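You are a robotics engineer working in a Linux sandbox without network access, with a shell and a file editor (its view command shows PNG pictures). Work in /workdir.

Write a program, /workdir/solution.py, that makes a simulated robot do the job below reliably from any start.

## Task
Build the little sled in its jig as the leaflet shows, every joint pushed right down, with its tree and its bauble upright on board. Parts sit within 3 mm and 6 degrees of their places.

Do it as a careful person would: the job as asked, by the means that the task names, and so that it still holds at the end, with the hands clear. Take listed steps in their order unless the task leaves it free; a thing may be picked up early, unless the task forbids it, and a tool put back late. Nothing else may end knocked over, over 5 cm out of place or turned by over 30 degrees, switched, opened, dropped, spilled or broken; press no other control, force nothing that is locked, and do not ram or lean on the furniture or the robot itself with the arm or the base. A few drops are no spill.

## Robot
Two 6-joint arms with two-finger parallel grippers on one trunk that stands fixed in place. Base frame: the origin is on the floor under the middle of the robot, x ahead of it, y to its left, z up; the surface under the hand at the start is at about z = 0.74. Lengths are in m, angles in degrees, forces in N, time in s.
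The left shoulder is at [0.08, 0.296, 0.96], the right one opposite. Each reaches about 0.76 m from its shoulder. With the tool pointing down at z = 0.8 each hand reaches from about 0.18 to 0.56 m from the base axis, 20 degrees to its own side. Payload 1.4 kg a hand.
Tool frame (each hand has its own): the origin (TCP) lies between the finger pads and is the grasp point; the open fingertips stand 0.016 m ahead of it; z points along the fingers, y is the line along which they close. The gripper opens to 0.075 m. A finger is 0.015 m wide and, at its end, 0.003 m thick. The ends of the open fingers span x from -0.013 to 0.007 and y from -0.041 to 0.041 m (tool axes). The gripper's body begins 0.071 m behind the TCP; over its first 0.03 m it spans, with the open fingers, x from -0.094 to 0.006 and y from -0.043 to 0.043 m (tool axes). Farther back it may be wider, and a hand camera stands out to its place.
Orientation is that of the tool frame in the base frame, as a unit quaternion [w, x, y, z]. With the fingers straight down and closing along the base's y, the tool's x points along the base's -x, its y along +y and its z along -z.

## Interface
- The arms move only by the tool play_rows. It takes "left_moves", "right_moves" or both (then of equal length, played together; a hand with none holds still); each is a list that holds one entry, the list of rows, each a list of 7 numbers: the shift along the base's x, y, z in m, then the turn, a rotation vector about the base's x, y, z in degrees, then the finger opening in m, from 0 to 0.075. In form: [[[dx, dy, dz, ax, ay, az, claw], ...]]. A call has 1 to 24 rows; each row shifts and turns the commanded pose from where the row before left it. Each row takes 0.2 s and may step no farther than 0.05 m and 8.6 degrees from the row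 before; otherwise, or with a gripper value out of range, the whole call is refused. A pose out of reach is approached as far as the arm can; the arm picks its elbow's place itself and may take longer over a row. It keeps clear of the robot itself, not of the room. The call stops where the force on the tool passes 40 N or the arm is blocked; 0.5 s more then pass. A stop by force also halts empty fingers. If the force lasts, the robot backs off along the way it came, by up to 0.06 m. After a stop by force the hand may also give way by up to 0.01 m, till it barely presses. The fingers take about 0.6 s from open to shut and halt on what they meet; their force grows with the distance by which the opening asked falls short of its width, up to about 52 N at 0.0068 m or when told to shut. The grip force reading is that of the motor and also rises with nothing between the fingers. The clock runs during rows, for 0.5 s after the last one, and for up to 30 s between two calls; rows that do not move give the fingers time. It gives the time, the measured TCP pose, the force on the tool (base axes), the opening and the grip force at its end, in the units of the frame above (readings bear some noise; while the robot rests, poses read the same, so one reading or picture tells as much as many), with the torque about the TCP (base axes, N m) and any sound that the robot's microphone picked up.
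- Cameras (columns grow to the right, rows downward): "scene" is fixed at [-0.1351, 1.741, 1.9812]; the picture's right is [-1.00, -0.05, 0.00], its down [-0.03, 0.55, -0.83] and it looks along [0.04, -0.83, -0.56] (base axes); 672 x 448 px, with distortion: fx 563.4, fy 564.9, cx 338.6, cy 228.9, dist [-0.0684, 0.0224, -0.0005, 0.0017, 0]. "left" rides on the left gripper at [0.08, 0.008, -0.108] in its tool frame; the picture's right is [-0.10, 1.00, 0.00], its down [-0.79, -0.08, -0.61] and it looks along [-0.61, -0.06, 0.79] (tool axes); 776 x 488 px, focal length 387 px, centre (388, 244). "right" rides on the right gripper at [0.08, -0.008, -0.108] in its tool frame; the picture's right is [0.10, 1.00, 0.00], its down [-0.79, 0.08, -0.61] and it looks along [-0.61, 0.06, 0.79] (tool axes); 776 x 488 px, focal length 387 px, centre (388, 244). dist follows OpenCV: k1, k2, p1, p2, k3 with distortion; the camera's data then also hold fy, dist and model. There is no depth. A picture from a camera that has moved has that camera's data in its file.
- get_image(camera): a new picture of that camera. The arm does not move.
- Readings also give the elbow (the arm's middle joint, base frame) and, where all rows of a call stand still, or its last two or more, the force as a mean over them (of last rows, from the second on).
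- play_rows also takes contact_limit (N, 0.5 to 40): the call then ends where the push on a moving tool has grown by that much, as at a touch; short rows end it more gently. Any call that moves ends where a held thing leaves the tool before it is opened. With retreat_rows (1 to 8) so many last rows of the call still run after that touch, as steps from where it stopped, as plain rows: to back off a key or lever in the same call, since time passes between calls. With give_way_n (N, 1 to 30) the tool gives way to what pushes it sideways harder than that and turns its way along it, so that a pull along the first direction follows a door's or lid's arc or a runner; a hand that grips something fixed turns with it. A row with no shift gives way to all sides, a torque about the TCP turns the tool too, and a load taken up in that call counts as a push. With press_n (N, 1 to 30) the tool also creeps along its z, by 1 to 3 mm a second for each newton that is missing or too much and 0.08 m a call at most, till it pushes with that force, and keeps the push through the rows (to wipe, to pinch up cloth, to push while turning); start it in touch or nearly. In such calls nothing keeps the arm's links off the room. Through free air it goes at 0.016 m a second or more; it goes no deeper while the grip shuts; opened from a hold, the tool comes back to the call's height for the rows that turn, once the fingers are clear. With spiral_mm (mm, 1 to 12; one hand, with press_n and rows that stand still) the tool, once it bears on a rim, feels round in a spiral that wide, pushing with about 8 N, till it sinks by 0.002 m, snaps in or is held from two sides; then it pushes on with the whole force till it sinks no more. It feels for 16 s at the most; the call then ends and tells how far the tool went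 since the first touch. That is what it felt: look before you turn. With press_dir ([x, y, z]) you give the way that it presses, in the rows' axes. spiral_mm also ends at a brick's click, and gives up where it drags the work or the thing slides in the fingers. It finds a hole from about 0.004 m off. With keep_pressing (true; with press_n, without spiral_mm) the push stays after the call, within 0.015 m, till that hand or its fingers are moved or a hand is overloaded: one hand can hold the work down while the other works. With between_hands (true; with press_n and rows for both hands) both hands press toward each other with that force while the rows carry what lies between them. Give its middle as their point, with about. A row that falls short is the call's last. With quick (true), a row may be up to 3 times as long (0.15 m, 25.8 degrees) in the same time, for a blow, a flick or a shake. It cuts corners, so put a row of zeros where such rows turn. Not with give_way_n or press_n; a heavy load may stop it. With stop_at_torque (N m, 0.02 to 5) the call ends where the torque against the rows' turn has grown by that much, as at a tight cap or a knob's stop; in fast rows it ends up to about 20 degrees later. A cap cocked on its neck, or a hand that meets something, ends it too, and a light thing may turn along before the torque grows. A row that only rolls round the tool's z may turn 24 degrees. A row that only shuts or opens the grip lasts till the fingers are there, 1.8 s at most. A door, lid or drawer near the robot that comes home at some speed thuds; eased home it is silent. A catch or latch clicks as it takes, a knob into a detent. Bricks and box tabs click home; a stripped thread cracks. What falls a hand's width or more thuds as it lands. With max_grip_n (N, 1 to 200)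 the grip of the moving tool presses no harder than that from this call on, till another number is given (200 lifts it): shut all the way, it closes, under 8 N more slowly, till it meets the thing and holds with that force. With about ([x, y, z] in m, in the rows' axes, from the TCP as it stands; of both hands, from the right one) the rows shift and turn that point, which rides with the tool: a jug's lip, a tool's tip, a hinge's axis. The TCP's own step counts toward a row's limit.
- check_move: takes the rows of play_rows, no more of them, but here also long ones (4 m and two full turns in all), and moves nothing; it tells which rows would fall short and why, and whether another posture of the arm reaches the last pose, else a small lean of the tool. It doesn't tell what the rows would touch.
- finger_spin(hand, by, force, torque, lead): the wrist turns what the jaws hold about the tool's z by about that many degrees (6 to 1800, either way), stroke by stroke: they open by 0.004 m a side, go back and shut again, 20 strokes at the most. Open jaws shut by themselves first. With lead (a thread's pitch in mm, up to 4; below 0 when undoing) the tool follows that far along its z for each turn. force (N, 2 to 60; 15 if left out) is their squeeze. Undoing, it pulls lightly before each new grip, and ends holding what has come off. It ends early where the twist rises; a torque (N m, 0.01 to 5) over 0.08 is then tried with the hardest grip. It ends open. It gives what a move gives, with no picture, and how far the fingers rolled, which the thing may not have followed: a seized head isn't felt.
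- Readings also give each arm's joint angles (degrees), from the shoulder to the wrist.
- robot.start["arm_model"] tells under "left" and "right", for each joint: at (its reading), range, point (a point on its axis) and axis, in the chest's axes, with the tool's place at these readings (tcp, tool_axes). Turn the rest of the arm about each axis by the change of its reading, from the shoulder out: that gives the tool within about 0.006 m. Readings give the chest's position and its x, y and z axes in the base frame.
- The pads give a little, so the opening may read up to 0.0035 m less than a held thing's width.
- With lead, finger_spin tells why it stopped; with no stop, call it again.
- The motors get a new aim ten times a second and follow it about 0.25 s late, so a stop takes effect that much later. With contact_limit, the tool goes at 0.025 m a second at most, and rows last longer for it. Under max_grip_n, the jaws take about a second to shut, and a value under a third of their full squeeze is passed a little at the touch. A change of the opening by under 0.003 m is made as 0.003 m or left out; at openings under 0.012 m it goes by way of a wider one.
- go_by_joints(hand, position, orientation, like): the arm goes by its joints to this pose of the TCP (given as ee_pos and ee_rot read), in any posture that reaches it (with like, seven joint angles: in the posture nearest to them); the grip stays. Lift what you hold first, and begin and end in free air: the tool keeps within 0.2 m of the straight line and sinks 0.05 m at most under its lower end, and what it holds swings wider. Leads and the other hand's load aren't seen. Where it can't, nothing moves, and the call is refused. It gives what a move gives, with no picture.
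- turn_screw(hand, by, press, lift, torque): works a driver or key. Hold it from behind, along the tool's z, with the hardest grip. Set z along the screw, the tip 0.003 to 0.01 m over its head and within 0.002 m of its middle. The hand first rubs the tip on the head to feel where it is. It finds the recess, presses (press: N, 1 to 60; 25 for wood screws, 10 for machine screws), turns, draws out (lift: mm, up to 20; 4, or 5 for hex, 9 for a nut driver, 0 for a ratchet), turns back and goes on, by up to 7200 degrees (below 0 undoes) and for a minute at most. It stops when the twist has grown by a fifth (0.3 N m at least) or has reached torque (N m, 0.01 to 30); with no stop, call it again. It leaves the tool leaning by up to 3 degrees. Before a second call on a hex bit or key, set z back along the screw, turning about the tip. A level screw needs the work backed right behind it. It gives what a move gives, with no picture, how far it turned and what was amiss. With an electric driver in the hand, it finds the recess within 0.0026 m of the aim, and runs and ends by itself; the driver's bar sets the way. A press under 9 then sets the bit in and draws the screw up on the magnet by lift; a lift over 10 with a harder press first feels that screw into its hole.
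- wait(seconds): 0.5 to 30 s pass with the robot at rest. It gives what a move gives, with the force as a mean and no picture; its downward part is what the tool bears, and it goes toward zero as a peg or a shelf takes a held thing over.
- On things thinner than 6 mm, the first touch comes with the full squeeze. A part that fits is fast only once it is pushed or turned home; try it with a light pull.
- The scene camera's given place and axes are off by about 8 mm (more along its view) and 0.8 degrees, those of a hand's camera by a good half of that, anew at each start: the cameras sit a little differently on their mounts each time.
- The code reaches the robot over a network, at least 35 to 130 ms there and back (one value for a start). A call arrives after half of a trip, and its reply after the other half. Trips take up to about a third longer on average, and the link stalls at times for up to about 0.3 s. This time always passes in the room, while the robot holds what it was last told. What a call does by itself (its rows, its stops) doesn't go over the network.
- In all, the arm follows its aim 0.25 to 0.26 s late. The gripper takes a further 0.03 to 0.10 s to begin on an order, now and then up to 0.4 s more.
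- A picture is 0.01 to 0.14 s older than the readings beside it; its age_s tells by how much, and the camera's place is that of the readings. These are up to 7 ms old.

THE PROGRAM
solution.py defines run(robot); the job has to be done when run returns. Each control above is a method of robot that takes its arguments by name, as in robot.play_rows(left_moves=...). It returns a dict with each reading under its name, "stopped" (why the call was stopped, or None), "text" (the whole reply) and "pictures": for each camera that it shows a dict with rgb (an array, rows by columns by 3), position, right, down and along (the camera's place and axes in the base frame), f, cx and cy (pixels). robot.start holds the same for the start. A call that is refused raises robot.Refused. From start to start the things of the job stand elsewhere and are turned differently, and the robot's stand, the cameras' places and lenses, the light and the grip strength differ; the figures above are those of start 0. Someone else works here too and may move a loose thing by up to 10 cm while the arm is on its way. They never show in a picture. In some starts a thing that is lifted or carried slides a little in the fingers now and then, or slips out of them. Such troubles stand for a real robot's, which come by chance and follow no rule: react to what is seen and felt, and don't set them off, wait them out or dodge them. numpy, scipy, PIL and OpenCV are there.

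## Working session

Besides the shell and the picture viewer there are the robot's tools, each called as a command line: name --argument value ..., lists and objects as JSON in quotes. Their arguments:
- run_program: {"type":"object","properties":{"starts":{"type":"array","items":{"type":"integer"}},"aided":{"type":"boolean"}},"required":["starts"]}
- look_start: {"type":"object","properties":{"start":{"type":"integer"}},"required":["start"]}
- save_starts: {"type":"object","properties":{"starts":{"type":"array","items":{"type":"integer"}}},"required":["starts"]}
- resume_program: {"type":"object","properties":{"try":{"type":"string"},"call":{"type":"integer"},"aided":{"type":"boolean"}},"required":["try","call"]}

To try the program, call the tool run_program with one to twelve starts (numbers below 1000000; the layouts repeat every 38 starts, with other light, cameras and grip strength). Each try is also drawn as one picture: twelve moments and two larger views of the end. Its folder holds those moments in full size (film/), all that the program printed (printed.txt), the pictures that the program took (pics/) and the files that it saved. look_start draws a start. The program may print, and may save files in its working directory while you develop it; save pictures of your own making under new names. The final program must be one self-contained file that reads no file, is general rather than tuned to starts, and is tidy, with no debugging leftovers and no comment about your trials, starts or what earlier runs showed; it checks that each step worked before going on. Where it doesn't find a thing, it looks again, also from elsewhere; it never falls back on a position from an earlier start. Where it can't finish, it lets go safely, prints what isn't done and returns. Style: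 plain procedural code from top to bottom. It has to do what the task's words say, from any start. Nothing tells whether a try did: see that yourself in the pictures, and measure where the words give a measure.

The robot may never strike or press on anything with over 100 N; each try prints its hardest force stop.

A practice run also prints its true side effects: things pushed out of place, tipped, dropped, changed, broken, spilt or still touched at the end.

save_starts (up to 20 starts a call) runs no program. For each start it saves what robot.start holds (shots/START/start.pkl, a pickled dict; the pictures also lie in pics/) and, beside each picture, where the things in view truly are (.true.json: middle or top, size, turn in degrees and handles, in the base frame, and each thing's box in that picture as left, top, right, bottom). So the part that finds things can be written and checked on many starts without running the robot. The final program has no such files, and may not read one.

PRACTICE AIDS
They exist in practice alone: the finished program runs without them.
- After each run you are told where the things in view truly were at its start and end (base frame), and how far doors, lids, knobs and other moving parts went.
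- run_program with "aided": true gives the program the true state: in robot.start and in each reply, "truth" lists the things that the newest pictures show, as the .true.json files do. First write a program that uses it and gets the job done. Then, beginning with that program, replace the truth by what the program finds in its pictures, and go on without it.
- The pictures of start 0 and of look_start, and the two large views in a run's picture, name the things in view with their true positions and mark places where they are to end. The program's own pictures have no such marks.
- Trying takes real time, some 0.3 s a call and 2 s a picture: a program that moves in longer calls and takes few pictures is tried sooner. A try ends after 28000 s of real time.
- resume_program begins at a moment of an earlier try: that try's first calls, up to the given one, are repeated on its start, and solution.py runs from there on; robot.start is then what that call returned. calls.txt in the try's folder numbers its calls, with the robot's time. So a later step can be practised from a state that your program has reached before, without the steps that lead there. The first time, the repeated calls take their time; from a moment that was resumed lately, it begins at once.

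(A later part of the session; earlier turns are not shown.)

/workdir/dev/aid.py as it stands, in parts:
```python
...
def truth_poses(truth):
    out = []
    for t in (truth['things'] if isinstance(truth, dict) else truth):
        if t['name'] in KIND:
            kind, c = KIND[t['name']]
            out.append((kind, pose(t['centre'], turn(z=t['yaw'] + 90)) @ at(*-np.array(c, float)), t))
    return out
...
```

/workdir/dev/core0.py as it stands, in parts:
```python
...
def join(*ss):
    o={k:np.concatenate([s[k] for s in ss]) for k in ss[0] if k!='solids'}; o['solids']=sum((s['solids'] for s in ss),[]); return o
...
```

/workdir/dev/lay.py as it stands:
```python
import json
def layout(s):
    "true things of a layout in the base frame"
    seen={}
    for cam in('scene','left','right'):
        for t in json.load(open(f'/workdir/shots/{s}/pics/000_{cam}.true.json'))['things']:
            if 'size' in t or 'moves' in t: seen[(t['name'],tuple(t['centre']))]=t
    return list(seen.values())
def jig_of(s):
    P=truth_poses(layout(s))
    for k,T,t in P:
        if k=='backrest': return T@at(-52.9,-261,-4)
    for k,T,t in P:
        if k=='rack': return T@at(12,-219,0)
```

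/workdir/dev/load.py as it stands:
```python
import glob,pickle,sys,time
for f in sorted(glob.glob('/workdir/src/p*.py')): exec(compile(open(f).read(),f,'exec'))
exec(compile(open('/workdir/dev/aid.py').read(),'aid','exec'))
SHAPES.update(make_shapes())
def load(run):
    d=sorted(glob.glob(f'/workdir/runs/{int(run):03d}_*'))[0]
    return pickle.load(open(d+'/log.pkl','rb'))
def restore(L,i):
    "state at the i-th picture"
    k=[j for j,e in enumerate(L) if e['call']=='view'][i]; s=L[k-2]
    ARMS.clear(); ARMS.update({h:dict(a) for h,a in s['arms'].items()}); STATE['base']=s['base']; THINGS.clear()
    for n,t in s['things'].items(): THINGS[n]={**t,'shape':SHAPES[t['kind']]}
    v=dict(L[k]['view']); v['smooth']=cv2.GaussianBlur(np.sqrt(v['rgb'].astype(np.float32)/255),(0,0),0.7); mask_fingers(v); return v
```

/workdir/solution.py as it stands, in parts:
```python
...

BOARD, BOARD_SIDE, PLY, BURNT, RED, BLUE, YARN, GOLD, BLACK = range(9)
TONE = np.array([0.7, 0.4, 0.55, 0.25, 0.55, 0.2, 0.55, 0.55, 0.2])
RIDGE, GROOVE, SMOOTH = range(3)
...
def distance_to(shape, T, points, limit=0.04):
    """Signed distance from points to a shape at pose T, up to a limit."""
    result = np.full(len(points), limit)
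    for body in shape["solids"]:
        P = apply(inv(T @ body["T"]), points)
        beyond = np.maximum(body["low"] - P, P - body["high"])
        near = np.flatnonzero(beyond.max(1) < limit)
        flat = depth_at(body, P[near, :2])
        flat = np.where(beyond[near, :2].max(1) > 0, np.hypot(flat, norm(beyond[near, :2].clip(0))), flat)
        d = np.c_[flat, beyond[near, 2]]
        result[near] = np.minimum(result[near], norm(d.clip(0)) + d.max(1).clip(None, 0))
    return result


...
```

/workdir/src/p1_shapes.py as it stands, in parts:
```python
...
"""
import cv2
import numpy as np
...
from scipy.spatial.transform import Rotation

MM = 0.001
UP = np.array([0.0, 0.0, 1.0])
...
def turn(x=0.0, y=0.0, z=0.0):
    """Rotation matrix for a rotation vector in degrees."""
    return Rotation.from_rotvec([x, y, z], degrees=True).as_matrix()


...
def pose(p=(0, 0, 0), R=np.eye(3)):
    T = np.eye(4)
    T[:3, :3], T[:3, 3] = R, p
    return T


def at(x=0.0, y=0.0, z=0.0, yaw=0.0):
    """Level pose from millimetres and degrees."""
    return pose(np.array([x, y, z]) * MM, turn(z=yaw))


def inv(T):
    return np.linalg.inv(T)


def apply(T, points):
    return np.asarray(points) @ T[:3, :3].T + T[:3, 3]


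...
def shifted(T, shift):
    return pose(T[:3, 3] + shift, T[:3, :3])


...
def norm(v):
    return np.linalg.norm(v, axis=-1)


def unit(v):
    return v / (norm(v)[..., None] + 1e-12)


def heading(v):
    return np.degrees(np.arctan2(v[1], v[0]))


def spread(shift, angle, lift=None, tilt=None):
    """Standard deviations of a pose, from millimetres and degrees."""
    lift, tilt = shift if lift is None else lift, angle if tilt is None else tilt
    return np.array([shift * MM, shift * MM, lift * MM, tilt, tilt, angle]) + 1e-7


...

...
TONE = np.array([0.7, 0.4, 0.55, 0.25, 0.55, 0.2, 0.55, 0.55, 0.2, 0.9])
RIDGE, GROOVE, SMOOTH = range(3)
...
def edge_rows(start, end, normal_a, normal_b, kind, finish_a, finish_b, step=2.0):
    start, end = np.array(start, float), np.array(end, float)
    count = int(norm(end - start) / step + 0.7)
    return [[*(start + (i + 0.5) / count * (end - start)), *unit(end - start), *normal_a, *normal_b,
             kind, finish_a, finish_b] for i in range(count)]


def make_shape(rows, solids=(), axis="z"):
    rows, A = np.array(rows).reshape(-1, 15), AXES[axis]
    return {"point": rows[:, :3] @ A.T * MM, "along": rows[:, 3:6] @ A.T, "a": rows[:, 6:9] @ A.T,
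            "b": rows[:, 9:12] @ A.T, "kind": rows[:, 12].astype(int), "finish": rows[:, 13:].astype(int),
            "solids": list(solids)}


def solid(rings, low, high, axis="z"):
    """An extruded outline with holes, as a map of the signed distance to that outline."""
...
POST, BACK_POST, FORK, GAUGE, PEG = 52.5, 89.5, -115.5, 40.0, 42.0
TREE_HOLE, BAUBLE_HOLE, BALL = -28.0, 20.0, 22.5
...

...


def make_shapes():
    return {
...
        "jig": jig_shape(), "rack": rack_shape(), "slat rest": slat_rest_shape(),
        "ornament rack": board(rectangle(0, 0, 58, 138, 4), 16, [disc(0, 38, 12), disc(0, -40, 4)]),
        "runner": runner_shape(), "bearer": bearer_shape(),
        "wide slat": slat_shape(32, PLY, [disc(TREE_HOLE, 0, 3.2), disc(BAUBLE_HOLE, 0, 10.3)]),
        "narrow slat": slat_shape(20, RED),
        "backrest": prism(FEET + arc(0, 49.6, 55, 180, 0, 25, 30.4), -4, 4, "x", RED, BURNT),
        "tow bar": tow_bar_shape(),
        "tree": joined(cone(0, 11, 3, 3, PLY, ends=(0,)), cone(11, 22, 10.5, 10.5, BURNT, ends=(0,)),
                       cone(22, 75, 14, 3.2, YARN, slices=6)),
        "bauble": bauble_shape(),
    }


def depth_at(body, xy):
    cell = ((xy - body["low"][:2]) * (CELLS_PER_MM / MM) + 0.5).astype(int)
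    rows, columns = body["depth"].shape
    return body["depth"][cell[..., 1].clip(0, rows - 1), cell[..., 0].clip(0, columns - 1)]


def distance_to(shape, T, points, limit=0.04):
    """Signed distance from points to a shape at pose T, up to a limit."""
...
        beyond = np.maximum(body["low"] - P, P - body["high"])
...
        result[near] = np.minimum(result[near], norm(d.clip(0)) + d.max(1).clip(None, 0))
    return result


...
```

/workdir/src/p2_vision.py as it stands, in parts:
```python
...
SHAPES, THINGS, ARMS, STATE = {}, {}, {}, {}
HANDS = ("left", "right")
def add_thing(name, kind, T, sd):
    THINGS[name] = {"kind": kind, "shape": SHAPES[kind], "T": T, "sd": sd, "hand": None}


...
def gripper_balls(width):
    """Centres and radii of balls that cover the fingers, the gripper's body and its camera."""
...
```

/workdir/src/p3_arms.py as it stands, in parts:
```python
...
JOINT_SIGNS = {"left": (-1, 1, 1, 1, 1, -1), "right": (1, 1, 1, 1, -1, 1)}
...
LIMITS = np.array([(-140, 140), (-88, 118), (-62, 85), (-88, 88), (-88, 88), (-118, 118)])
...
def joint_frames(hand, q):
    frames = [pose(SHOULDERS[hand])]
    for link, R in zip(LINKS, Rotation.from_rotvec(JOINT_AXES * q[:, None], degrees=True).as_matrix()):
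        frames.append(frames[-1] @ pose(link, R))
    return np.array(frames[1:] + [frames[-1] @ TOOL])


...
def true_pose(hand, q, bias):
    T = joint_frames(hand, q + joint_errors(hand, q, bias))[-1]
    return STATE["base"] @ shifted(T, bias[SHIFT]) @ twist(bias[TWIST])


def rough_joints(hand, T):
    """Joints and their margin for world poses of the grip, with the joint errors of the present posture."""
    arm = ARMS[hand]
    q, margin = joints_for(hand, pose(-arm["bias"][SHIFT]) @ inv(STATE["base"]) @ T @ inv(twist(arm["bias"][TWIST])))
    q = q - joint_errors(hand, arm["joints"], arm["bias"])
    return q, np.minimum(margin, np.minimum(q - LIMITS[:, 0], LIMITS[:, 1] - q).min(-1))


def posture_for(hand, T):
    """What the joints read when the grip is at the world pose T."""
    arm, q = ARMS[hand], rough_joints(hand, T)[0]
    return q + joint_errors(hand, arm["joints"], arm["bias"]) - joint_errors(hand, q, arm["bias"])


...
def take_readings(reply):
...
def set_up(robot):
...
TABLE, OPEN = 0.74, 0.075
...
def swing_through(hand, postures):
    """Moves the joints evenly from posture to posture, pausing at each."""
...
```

View /workdir/pics/a.png

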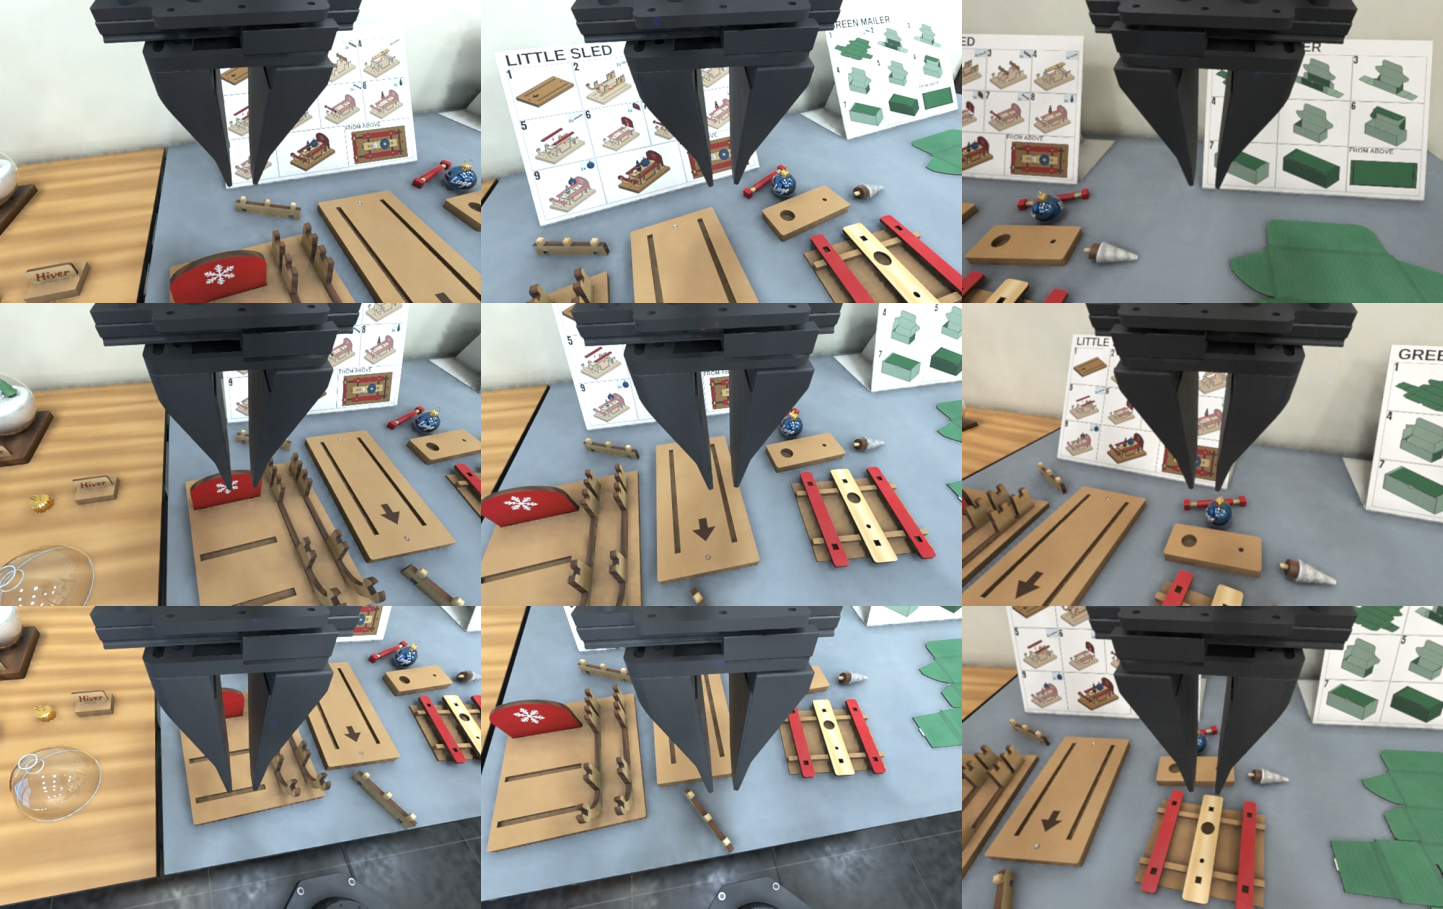

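```bash
cd /workdir; python3 - <<'E'
s=open('src/p1_shapes.py').read()
s=s.replace('''def make_shapes():
    return {
''','''def leaflet_shape():
    """The leaflet leans back on its stand; the origin is the middle of its foot."""
    corners, face = [(0, -210, 1), (0, 210, 1), (193, 210, 265), (193, -210, 265)], unit(np.array([-265.0, 0, 193]))
    rows = [row for a, b in zip(corners, corners[1:] + corners[:1])
            for row in edge_rows(a, b, face, unit(np.cross(np.subtract(b, a), face)), RIDGE, PAPER, PAPER, 8)]
    return make_shape(rows, [solid([[(0, 0), (193, 265), (193, 0)]], -210, 210, "y")])


def make_shapes():
    return {
        "leaflet": leaflet_shape(),
''')
s=s.replace('BOARD, BOARD_SIDE, PLY, BURNT, RED, BLUE, YARN, GOLD, BLACK = range(9)','BOARD, BOARD_SIDE, PLY, BURNT, RED, BLUE, YARN, GOLD, BLACK, PAPER = range(10)')
s=s.replace('0.55, 0.55, 0.2])','0.55, 0.55, 0.2, 0.9])')
s=s.replace('''    result = np.full(len(points), limit)
    for body in shape["solids"]:
        P = apply(inv(T @ body["T"]), points)
        beyond = np.maximum(body["low"] - P, P - body["high"])
        near = np.flatnonzero(beyond.max(1) < limit)
        flat = depth_at(body, P[near, :2])
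        flat = np.where(beyond[near, :2].max(1) > 0, np.hypot(flat, norm(beyond[near, :2].clip(0))), flat)
        d = np.c_[flat, beyond[near, 2]]
        result[near] = np.minimum(result[near], norm(d.clip(0)) + d.max(1).clip(None, 0))
    return result
''','''    result, local = np.full(len(points), limit), apply(inv(T), points)
    margin = limit + shape.get("ball", 0)
    near = np.flatnonzero(((local > shape["point"].min(0) - 2 * margin + limit) & (local < shape["point"].max(0) + margin)).all(1))
    for body in shape["solids"] if len(near) else ():
        P = local[near] @ body["T"][:3, :3]
        beyond = np.maximum(body["low"] - P, P - body["high"])
        flat, outside = depth_at(body, P[:, :2]), norm(beyond[:, :2].clip(0))
        d = np.c_[np.where(outside > 0, np.hypot(flat, outside), flat), beyond[:, 2]]
        result[near] = np.minimum(result[near], norm(d.clip(0)) + d.max(1).clip(None, 0))
    return result
''')
open('src/p1_shapes.py','w').write(s)
E
grep -n "AXES\b" src/p1_shapes.py | head; cat > src/p4_routes.py <<'E'

# ---------------------------------------------------------------- keeping clear

TRUNK = np.array([(-0.3, -0.42, 0), (0.16, 0.42, 0.855)])
ARM_GAP, PATH_GAP = 0.03, 0.025


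def other_than(hand):
    return HANDS[1 - HANDS.index(hand)]


def moved_balls(T, balls):
    """Balls (centre, radius) carried by one pose or by a stack of poses."""
    centres = balls[:, :3] @ np.swapaxes(T[..., :3, :3], -1, -2) + T[..., None, :3, 3]
    return np.concatenate([centres, np.broadcast_to(balls[:, 3:], (*centres.shape[:-1], 1))], -1)


def shape_balls(shape, T):
    balls = np.c_[shape["point"][::5], np.full(len(shape["point"][::5]), MM)]
    return moved_balls(T, np.r_[balls, [[0, 0, 0, shape["ball"]]]] if "ball" in shape else balls)


def hand_balls(hand):
    """The gripper with what it holds, in the grip's frame."""
    arm = ARMS[hand]
    balls, held = gripper_balls(max(arm["width"], arm["claw"])), THINGS.get(arm["holds"])
    return np.r_[balls, shape_balls(held["shape"], held["in_hand"])] if held else balls


def link_balls(hand, q):
    """The shoulder's foot and the upper arm (9 balls), then the forearm."""
    frames = joint_frames(hand, q)
    shoulder, elbow, wrist = frames[1:4, :3, 3]
    centres = np.r_[np.linspace(shoulder - (0.01, 0, 0.1), shoulder, 3), np.linspace(shoulder, elbow, 6),
                    np.linspace(apply(frames[2], (0, 0, 0.06)), wrist, 6)]
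    return moved_balls(STATE["base"], np.c_[centres, np.full(15, 0.045)])


def arm_balls(hand, q=None):
    q = ARMS[hand]["joints"] if q is None else q
    return np.r_[link_balls(hand, q), moved_balls(true_pose(hand, q, ARMS[hand]["bias"]), hand_balls(hand))]


def ball_gap(first, second):
    return (cdist(first[:, :3], second[:, :3]) - first[:, 3:] - second[:, 3]).min()


def clearance(balls, names=None):
    """Least distance of each set of balls from the table, the trunk and the things that stand about."""
    P = balls[..., :3].reshape(-1, 3)
    in_base = apply(inv(STATE["base"]), P)
    distance = np.minimum(P[:, 2], norm(np.maximum(TRUNK[0] - in_base, in_base - TRUNK[1]).clip(0)))
    for name in THINGS if names is None else names:
        if not THINGS[name]["hand"]:
            distance = np.minimum(distance, distance_to(THINGS[name]["shape"], THINGS[name]["T"], P, 0.075))
    return (distance.reshape(balls.shape[:-1]) - balls[..., 3]).min(-1)


def path_is_clear(hand, postures, others):
    """Whether an even swing through the postures keeps off the room, the arm itself and the given balls."""
    steps = np.concatenate([np.linspace(a, b, int(abs(b - a).max() / 2.5) + 2) for a, b in zip(postures, postures[1:])])
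    carried, bias = hand_balls(hand), ARMS[hand]["bias"]
    links = np.array([link_balls(hand, q) for q in steps])
    hands = moved_balls(np.array([true_pose(hand, q, bias) for q in steps]), carried)
    room = clearance(np.concatenate([links[:, 9:], hands], 1))
    way = np.r_[0, np.cumsum(norm(np.diff(hands[:, 0, :3], axis=0)))]
    need = np.minimum(room[0] + 0.15 * way, room[-1] + 0.15 * (way[-1] - way)).clip(0, PATH_GAP) - 2 * MM
    if (room < need).any():
        return False
    for limit, gaps in ((0.005, [ball_gap(a[:9], b[::3]) for a, b in zip(links, hands)]),
                        (ARM_GAP, [ball_gap(np.r_[a, b[::3]], others) for a, b in zip(links, hands)])):
        if min(gaps) < min(limit, gaps[0] - MM, max(gaps[-1] - MM, limit - 0.01)):
            return False
    return True


def raised(hand, T, lift):
    """The posture for T lifted by so much, or as far as the arm can; the wrist gives way for the rest."""
    q = posture_for(hand, shifted(T, UP * lift))
    return q.clip(LIMITS[:, 0] + 2, LIMITS[:, 1] - 2)


def route(hand, T, others):
    """Postures that take the hand to T without touching anything, or None."""
    arm, dice = ARMS[hand], np.random.default_rng(0)
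    start, end = arm["joints"], posture_for(hand, T)
    ways = [[]]
    for height in (0.12, 0.17, 0.22, 0.28):
        ways.append([raised(hand, pose_, height - pose_[2, 3]) for pose_ in (arm["T"], T) if pose_[2, 3] < height])
    for _ in range(25):
        way = ways[dice.integers(2, 5)]
        via = (start + end) / 2 + dice.normal(0, 12, 6) + (0, -25, 10, 0, 0, 0)
        ways.append(way[:1] + [via.clip(LIMITS[:, 0] + 5, LIMITS[:, 1] - 5)] + way[1:])
    for way in ways:
        if path_is_clear(hand, [start, *way, end], others):
            return [*way, end]
    return None


def parking_pose(hand):
    side = 1 if hand == "left" else -1
    return STATE["base"] @ pose((0.3, 0.42 * side, 1.0), turn(z=25 * side) @ turn(y=-10) @ DOWNWARD)


def find_feet(hand):
    """After a row that fell short the commanded pose is unknown: this names one again."""
    arm = ARMS[hand]
    x, y, z, w = Rotation.from_matrix(arm["read"][:3, :3]).as_quat()
    like = np.insert(arm["joints"] * JOINT_SIGNS[hand], 2, 0) + (0, 0, 0, 90, 0, 90, 0)
    try:
        arm["aim"] = arm["read"]
        take_readings(STATE["robot"].go_by_joints(hand=hand, position=arm["read"][:3, 3].tolist(),
                                                  orientation=[w, x, y, z], like=like.tolist()))
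        arm["adrift"] = False
    except STATE["robot"].Refused:
        pass


def travel(hand, T, may_park=True):
    """Brings the hand to T through free air; the other hand makes room if need be."""
    other = other_than(hand)
    for _ in range(3):
        way = route(hand, T, arm_balls(other))
        if way and not swing_through(hand, way):
            if ARMS[hand]["adrift"]:
                find_feet(hand)
            return True
        if may_park:
            may_park = False
            travel(other, parking_pose(other), False)
        elif not way:
            break
    return False


# ---------------------------------------------------------------- places to look from

DOWNWARD = np.diag([-1.0, 1, -1])


def viewpoint(hand, target, bearing, dip, distance):
    """The grip's pose from which its camera has the target in the free half of its picture."""
    sight = turn(z=bearing) @ turn(y=dip)[:, 0]
    R = turn(z=bearing) @ turn(y=dip - 71.4) @ DOWNWARD
    return pose(target - sight * distance - R @ ARMS[hand]["camera"][:3, 3], R)


def viewpoints(hand, target, bearing, dip, others):
    """Clear poses that show the target, nearest first to the wanted bearing and dip."""
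    wishes = [(abs(turned) / 25 + abs(tilted) / 12 + abs(distance - 0.33) / 0.06, bearing + turned, dip + tilted, distance)
              for turned in range(-90, 91, 15) for tilted in (0, 10, 20, 30) for distance in (0.28, 0.33, 0.39, 0.46)]
    poses = np.array([viewpoint(hand, target, *wish[1:]) for wish in sorted(wishes)])
    postures, margins = rough_joints(hand, poses)
    for T, q in zip(poses[margins > 4], postures[margins > 4]):
        balls = arm_balls(hand, q)
        if clearance(balls[9:]) > PATH_GAP and ball_gap(balls, others) > ARM_GAP + 0.01 and ball_gap(balls[:9], balls[15:]) > 0.01:
            yield T
E
sed -i 's/^from scipy.spatial.transform import Rotation/from scipy.spatial.distance import cdist\nfrom scipy.spatial.transform import Rotation/' src/p1_shapes.py
```

```text
95:AXES = {"z": np.eye(3), "y": turn(x=90), "x": np.array([[0.0, 0, 1], [1, 0, 0], [0, 1, 0]])}
123:    rows, A = np.array(rows).reshape(-1, 15), AXES[axis]
136:    return {"T": pose(R=AXES[axis]), "low": np.r_[corner, low] * MM, "high": np.r_[far, high] * MM,
```

```bash
cd /workdir; python3 - <<'E'
s=open('src/p1_shapes.py').read()
s=s.replace('''    margin = limit + shape.get("ball", 0)
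    near = np.flatnonzero(((local > shape["point"].min(0) - 2 * margin + limit) & (local < shape["point"].max(0) + margin)).all(1))
''','''    low, high = bounds_of(shape)
    near = np.flatnonzero(((local > low - limit) & (local < high + limit)).all(1))
''')
s=s.replace('''def distance_to(shape''','''def bounds_of(shape):
    corners = np.array([body["T"][:3, :3] @ body[end] for body in shape["solids"] for end in ("low", "high")])
    return corners.min(0), corners.max(0)


def distance_to(shape''')
open('src/p1_shapes.py','w').write(s)
E
cat > src/p5_grasps.py <<'E'

# ---------------------------------------------------------------- choosing grasps
# A pinch is a point of a part, the axis along which the fingers close on it, the width there and a cost.

X, Y = np.eye(3)[:2]
PINCHES = {
    "runner": [((POST, 0, 34), Y, 8, 0), ((-POST, 0, 34), Y, 8, 2), ((-POST, 0, 43), X, 26, 3), ((BACK_POST - 18.5, 0, 43), X, 62.2, 4)],
    "bearer": [((0, 0, 15), X, 8, 0), ((0, 0, 27), Y, 8, 2)],
    "wide slat": [((0, 0, 3), Y, 32, 0)],
    "narrow slat": [((0, 0, 3), Y, 20, 0)],
    "backrest": [((0, 0, 64), X, 8, 0), ((0, 35, 55), X, 8, 2), ((0, -35, 55), X, 8, 2)],
    "tow bar": [((0, 0, 0), turn(y=a) @ X, 13.2, 0) for a in (0, -15, 15, -30, 30)],
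    "tree": [((0, 0, 28), Y, 28, 0)],
    "bauble": [((0, 0, 0), Y, 45, 0)],
}
FLIP = turn(z=180)
SPINS = [turn(z=a) for a in range(0, 360, 10)]
SYMMETRIES = {
    "runner": [turn()], "backrest": [turn()], "bearer": [turn(), FLIP], "tree": SPINS, "bauble": SPINS,
    "wide slat": [turn(), turn(x=180)], "narrow slat": [turn(), FLIP, turn(x=180), turn(y=180)],
    "tow bar": [turn(y=a) @ R for a in (0, 90, 180, 270) for R in (turn(), FLIP)],
}
# How a part can rest on the table: the height of its origin, its turn and the cost of leaving it so.
RESTS = {
    "runner": [(4, turn(x=90), 0), (4, turn(x=-90), 0), (0, turn(), 3)],
    "bearer": [(0, turn(), 0), (4, turn(y=90), 1), (4, turn(y=-90), 1)],
    "wide slat": [(0, turn(), 0)], "narrow slat": [(0, turn(), 0)], "tow bar": [(7.9, turn(), 0)],
    "backrest": [(4, turn(y=90), 0), (4, turn(y=-90), 0), (0, turn(), 4)],
    "tree": [(18.1, turn(y=101.5), 0), (0, turn(), 12)],
    "bauble": [(BALL, turn(), 0), (BALL, turn(y=100), 1)],
}
CLAW_ROOM, HOVER, MOVE_COST = 0.012, 0.045, 8


def grasps_of(kind):
    """All grasps of a kind of part: the grip's poses in the part's frame, the widths and the costs."""
    if "grasps" not in SHAPES[kind]:
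        poses, widths, costs = [], [], []
        for point, axis, width, cost in PINCHES[kind]:
            square = unit(UP - axis * axis[2])
            for angle, side, (beyond, shallow) in product(range(0, 360, 5), (1, -1), BITES):
                ahead = turn(*axis * angle) @ square
                R = np.c_[np.cross(side * axis, ahead), side * axis, ahead]
                poses.append(pose(np.array(point) * MM + ahead * (beyond - 16) * MM, R))
                widths.append(width * MM)
                costs.append(cost + shallow)
        poses, widths, costs = np.array(poses), np.array(widths), np.array(costs)
        fits = np.zeros(len(poses), bool)
        for width in set(widths):
            balls = moved_balls(poses[widths == width], gripper_balls(width + 2 * MM))
            fits[widths == width] = (distance_to(SHAPES[kind], np.eye(4), balls[..., :3].reshape(-1, 3), 0.04)
                                     .reshape(balls.shape[:2]) > balls[..., 3]).all(1)
        SHAPES[kind]["grasps"] = poses[fits], widths[fits], costs[fits]
    return SHAPES[kind]["grasps"]


BITES = ((10, 0), (6, 0.4), (2, 1.2), (0, 2.5), (-2, 4))


def twins(kind, T):
    """The poses in which a part looks just as it does at T."""
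    middle = pose(UP * 3 * MM * ("slat" in kind))
    if SYMMETRIES[kind] is SPINS and abs(T[2, 2]) < 0.97:
        T = T @ pose(R=turn(z=heading(T[2, :2])))
    return np.array([T @ middle @ pose(R=R) @ inv(middle) for R in SYMMETRIES[kind]])


def way_out(G):
    """The direction in which open fingers leave a grasp: upward, square to their closing axis."""
    return unit(UP - G[..., :3, 1] * G[..., 2:3, 1])


def grasp_costs(kind, places, obstacles):
    """For each hand and grasp of a part at any of the places: the cost, infinite where it won't do, and the place."""
    grasps, widths, _ = grasps_of(kind)
    G = places[:, None] @ grasps
    slope, lean = np.degrees(np.arcsin(abs(G[..., 2, 1]).clip(0, 1))), np.degrees(np.arccos((-G[..., 2, 2]).clip(-1, 1)))
    costs = np.full((2, *lean.shape), np.inf)
    k = (slope < (35 if kind == "tow bar" else 20)) & (lean < 85)
    for h, hand in enumerate(HANDS):
        above = G[k] + pose(UP * 0.025, np.zeros((3, 3))) - pose(R=np.zeros((3, 3)))
        margin = np.minimum(rough_joints(hand, G[k])[1], rough_joints(hand, above)[1])
        costs[h][k] = np.where(margin > 2.5, 8 / margin.clip(1), np.inf) + (lean[k] / 32) ** 2 + (slope[k] / 15) ** 2
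    for width in set(widths):
        k = np.isfinite(costs).any(0) & (widths == width)
        balls = moved_balls(G[k], gripper_balls(min(width + CLAW_ROOM, OPEN)))
        room, out = (balls[..., 2] - balls[..., 3]).min(-1) + 0.7 * MM, np.c_[way_out(G[k]), np.zeros(k.sum())]
        for lift in (0, 0.012, 0.028) if obstacles else ():
            left = room > MM
            room[left] = np.minimum(room[left], clearance(balls[left] + out[left, None] * lift, obstacles))
        costs[:, k] += np.where(room > MM, 2 * MM / room.clip(MM), np.inf)
    return costs.min(1).ravel(), places[np.tile(costs.argmin(1), 1).ravel()]


def resting_places(name):
    """Poses on free stretches of the table in which the part could be left to take a new grasp."""
    kind, others = THINGS[name]["kind"], [n for n in THINGS if n != name]
    spots = free_spots(others, norm(np.subtract(*bounds_of(SHAPES[kind]))) / 2 + 0.025)
    return [(pose((*spot[:2], height * MM), turn(z=yaw) @ R) @ pose(-middle_of(kind) * (R.T @ UP == 0)), cost)
            for spot in spots for height, R, cost in RESTS[kind] for yaw in range(0, 360, 20)]


def middle_of(kind):
    return np.mean(bounds_of(SHAPES[kind]), 0)


def plan_move(name, goals, dislike):
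    """The next move toward one of the goals (pose, cost): hand, grasp, the part's pose before and after,
    and whether that is the goal. Where no single grasp serves well, the part is first set down elsewhere."""
    kind, others = THINGS[name]["kind"], [n for n in THINGS if n != name]
    grasps, widths, base = grasps_of(kind)
    base = np.tile(base, 2) + dislike
    start, start_place = grasp_costs(kind, twins(kind, THINGS[name]["T"]), others)
    ends = [grasp_costs(kind, twins(kind, T), others) for T, _ in goals]
    end_costs = np.array([costs + cost for (costs, _), (_, cost) in zip(ends, goals)])
    end = end_costs.min(0) + base
    best = int(np.argmin(start + end))
    total, place, final = (start + end)[best], ends[end_costs[:, best].argmin()][1][best], True
    if total > start.min() + end.min() + MOVE_COST + 2 and np.isfinite(start.min() + end.min()):
        rests = resting_places(name)
        table = np.array([grasp_costs(kind, twins(kind, T), ())[0] for T, _ in rests]).reshape(len(rests), len(end))
        stay = np.array([cost for _, cost in rests]) + MOVE_COST
        onward = (table + end).min(1) + stay
        useful = np.argsort(onward)[:40]
        onward = np.minimum(onward, np.min([(table + table[r] + base).min(1) + onward[r] for r in useful], 0, initial=np.inf) + stay)
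        for r in np.argsort((start + base + table).min(1) + onward)[:6]:
            costs, places = grasp_costs(kind, twins(kind, rests[r][0]), others)
            g = int(np.argmin(start + base + costs))
            if (start + base + costs)[g] + onward[r] < total:
                total, best, place, final = (start + base + costs)[g] + onward[r], g, places[g], False
    if not np.isfinite(total):
        return None
    g = best % len(grasps)
    return {"hand": HANDS[best // len(grasps)], "grasp": grasps[g], "width": widths[g], "from": start_place[best],
            "to": place, "final": final, "cost": total}
E
sed -i 's/^import cv2$/from itertools import product\n\nimport cv2/' src/p1_shapes.py
cat > dev/t8.py <<'E'
exec(open('/workdir/dev/load.py').read()); exec(open('/workdir/dev/lay.py').read())
class R0: pass
def free_spots(others, radius):
    g=np.array([(x,y,0.74) for x in np.arange(.24,.66,.02) for y in np.arange(-.32,.45,.02)])
    P=apply(STATE['base'],g); d=clearance(np.c_[P+UP*0.08,np.zeros(len(P))][:,None],[]) 
    d=np.min([distance_to(THINGS[n]['shape'],THINGS[n]['T'],P+UP*.003,.2) for n in others],0)
    out=[]
    for k in np.argsort(-d):
        if d[k]>radius and all(norm(P[k]-o)>.1 for o in out): out.append(P[k])
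    return out[:5]
GOALS=[('runner',at(0,-40,8)),('runner',at(0,40,8)),('bearer',at(52.5,0,38)),('bearer',at(-52.5,0,38)),('wide slat',at(0,0,60)),('narrow slat',at(0,42,60)),('narrow slat',at(0,-42,60)),('backrest',at(89.5,0,38)),('tow bar',at(-115.5,0,56)),('tree',at(-28,0,55)),('bauble',at(20,0,86))]
def world(s):
    r=R0(); r.start=pickle.load(open(f'/workdir/shots/{s}/start.pkl','rb')); THINGS.clear()
    keep=dict(SHAPES); set_up(r); SHAPES.update(keep)
    STATE['base']=inv(jig_of(s)); take_readings(r.start)
    add_thing('jig','jig',np.eye(4),spread(0,0)); add_thing('leaflet','leaflet',at(175,0,0),spread(0,0)); n=0
    for k,T,t in truth_poses(layout(s)):
        T=STATE['base']@T; z=t['centre'][2]-.74
        if k=='tree' and z<.02: T=pose(apply(T,(0,0,.0375)),turn(z=t['yaw'])@turn(y=101.5))@at(0,0,-37.5)
        if k=='bauble' and z<.025: T=pose(np.r_[T[:2,3],.0225],turn(z=t['yaw'])@turn(y=110))
        if k=='bearer' and z<.01: T=pose(np.r_[T[:2,3],.004],T[:3,:3]@turn(y=90))
        n+=1; add_thing(k+str(n),k,T,spread(1,1))
def desc(m,T):
    G=inv(STATE['base'])@T@m['grasp']; return '%.0f'%np.degrees(np.arccos(-G[2,2]))
if __name__=='__main__':
  for s in map(int,sys.argv[1:]):
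    world(s); done=set(); out=[]; t0=time.time()
    for kind,goal in GOALS:
        names=[n for n in THINGS if THINGS[n]['kind']==kind and n not in done]
        if not names: add_thing(kind+'x%d'%len(done),kind,goal,0); done.add(kind+'x%d'%len(done)); out.append(kind[:4]+'?'); continue
        name=min(names,key=lambda n:THINGS[n]['T'][1,3]); o=kind[:4]
        goals=[(goal,0)]+([(goal@pose(R=turn(y=a)),abs(a)*.7+2) for a in (-4,-8,-12,-16)] if kind=='backrest' else [])
        for _ in range(4):
            m=plan_move(name,goals,0)
            if not m: o+=' NONE'; break
            o+=' %s%s>%s/w%.0f(%.0f)'%(m['hand'][0],desc(m,m['from']),desc(m,m['to']),m['width']*1000,m['cost'])
            if kind=='backrest': o+='t%.0f'%np.degrees(np.arcsin(m['to'][0,2]))
            THINGS[name]['T']=m['to']
            if m['final']: break
        THINGS[name]['T']=goal; done.add(name); out.append(o)
    print(s,'%.0fs'%(time.time()-t0),' | '.join(out),flush=True)
E
python3 dev/t8.py 0 5 10 31
```

```text
0 39s runn l15>15/w8(1) | runn l10>10/w8(1) | bear l20>20/w8(2) | bear NONE | wide l25>25/w32(2) | narr l40>40/w20(5) | narr l15>15/w20(2) | back l20>20/w8(2)t0 | tow  NONE | tree r9>9/w28(17) r42>60/w28(7) | baub r35>35/w45(4)
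5 16s runn l30>30/w8(3) | runn l25>25/w8(2) | bear l25>25/w8(6) | bear l5>5/w8(1) | wide l15>15/w32(2) | narr l25>25/w20(3) | narr l20>20/w20(2) | back NONE | tow  r30>30/w13(4) | tree r25>25/w28(2) | baub r35>35/w45(3)
10 27s runn l10>10/w8(1) | runn l5>5/w8(1) | bear NONE | bear l0>0/w8(2) | wide r10>10/w32(1) | narr r20>20/w20(3) | narr r5>5/w20(1) | back l5>5/w8(1)t0 | tow  r5>5/w13(2) | tree NONE | baub NONE
31 25s runn r15>15/w8(1) | runn r5>5/w8(3) | bear r20>20/w8(2) | bear r35>35/w8(3) | wide r0>0/w32(1) | narr r0>0/w20(1) | narr r10>10/w20(5) | back r45>45/w8(5)t0 | tow  NONE | tree r15>15/w28(2) | baub r10>10/w45(1)
```

```bash
cd /workdir; cat > dev/t9.py <<'E'
import json,cv2,numpy as np
tiles=[]
for name in ('mini yarn tree','small bauble'):
  for s in range(38):
    best=None
    for cam in ('left','right','scene'):
        for t in json.load(open(f'shots/{s}/pics/000_{cam}.true.json'))['things']:
            if t['name']==name and 'box' in t:
                b=t['box']; a=(b[2]-b[0])*(b[3]-b[1])
                if best is None or a>best[0]: best=(a,cam,b)
    if not best: tiles.append(np.zeros((80,80,3),'u1')); continue
    import pickle
    im=pickle.load(open(f'shots/{s}/start.pkl','rb'))['pictures'][best[1]]['rgb'][...,::-1]; b=best[2]
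    r=max(b[2]-b[0],b[3]-b[1])*.6+3
    c=cv2.getRectSubPix(np.ascontiguousarray(im),(int(2*r),int(2*r)),((b[0]+b[2])/2,(b[1]+b[3])/2))
    c=cv2.resize(c,(80,80)); c=np.ascontiguousarray(c[::-1,::-1] if best[1]!='scene' else c); cv2.putText(c,str(s),(1,10),0,.35,(0,255,255)); tiles.append(c)
  tiles.append(np.zeros((80,80,3),'u1'))
cv2.imwrite('pics/a.png',np.vstack([np.hstack(tiles[i:i+13]) for i in range(0,78,13)]))
E
python3 dev/t9.py; grep -h -i "leaflet" runs/014_start0/*.txt | head -3; ls runs/014_start0
```

```text
calls.txt
film
film.png
log.pkl
pics
printed.txt
probe.pkl
solution.py
```

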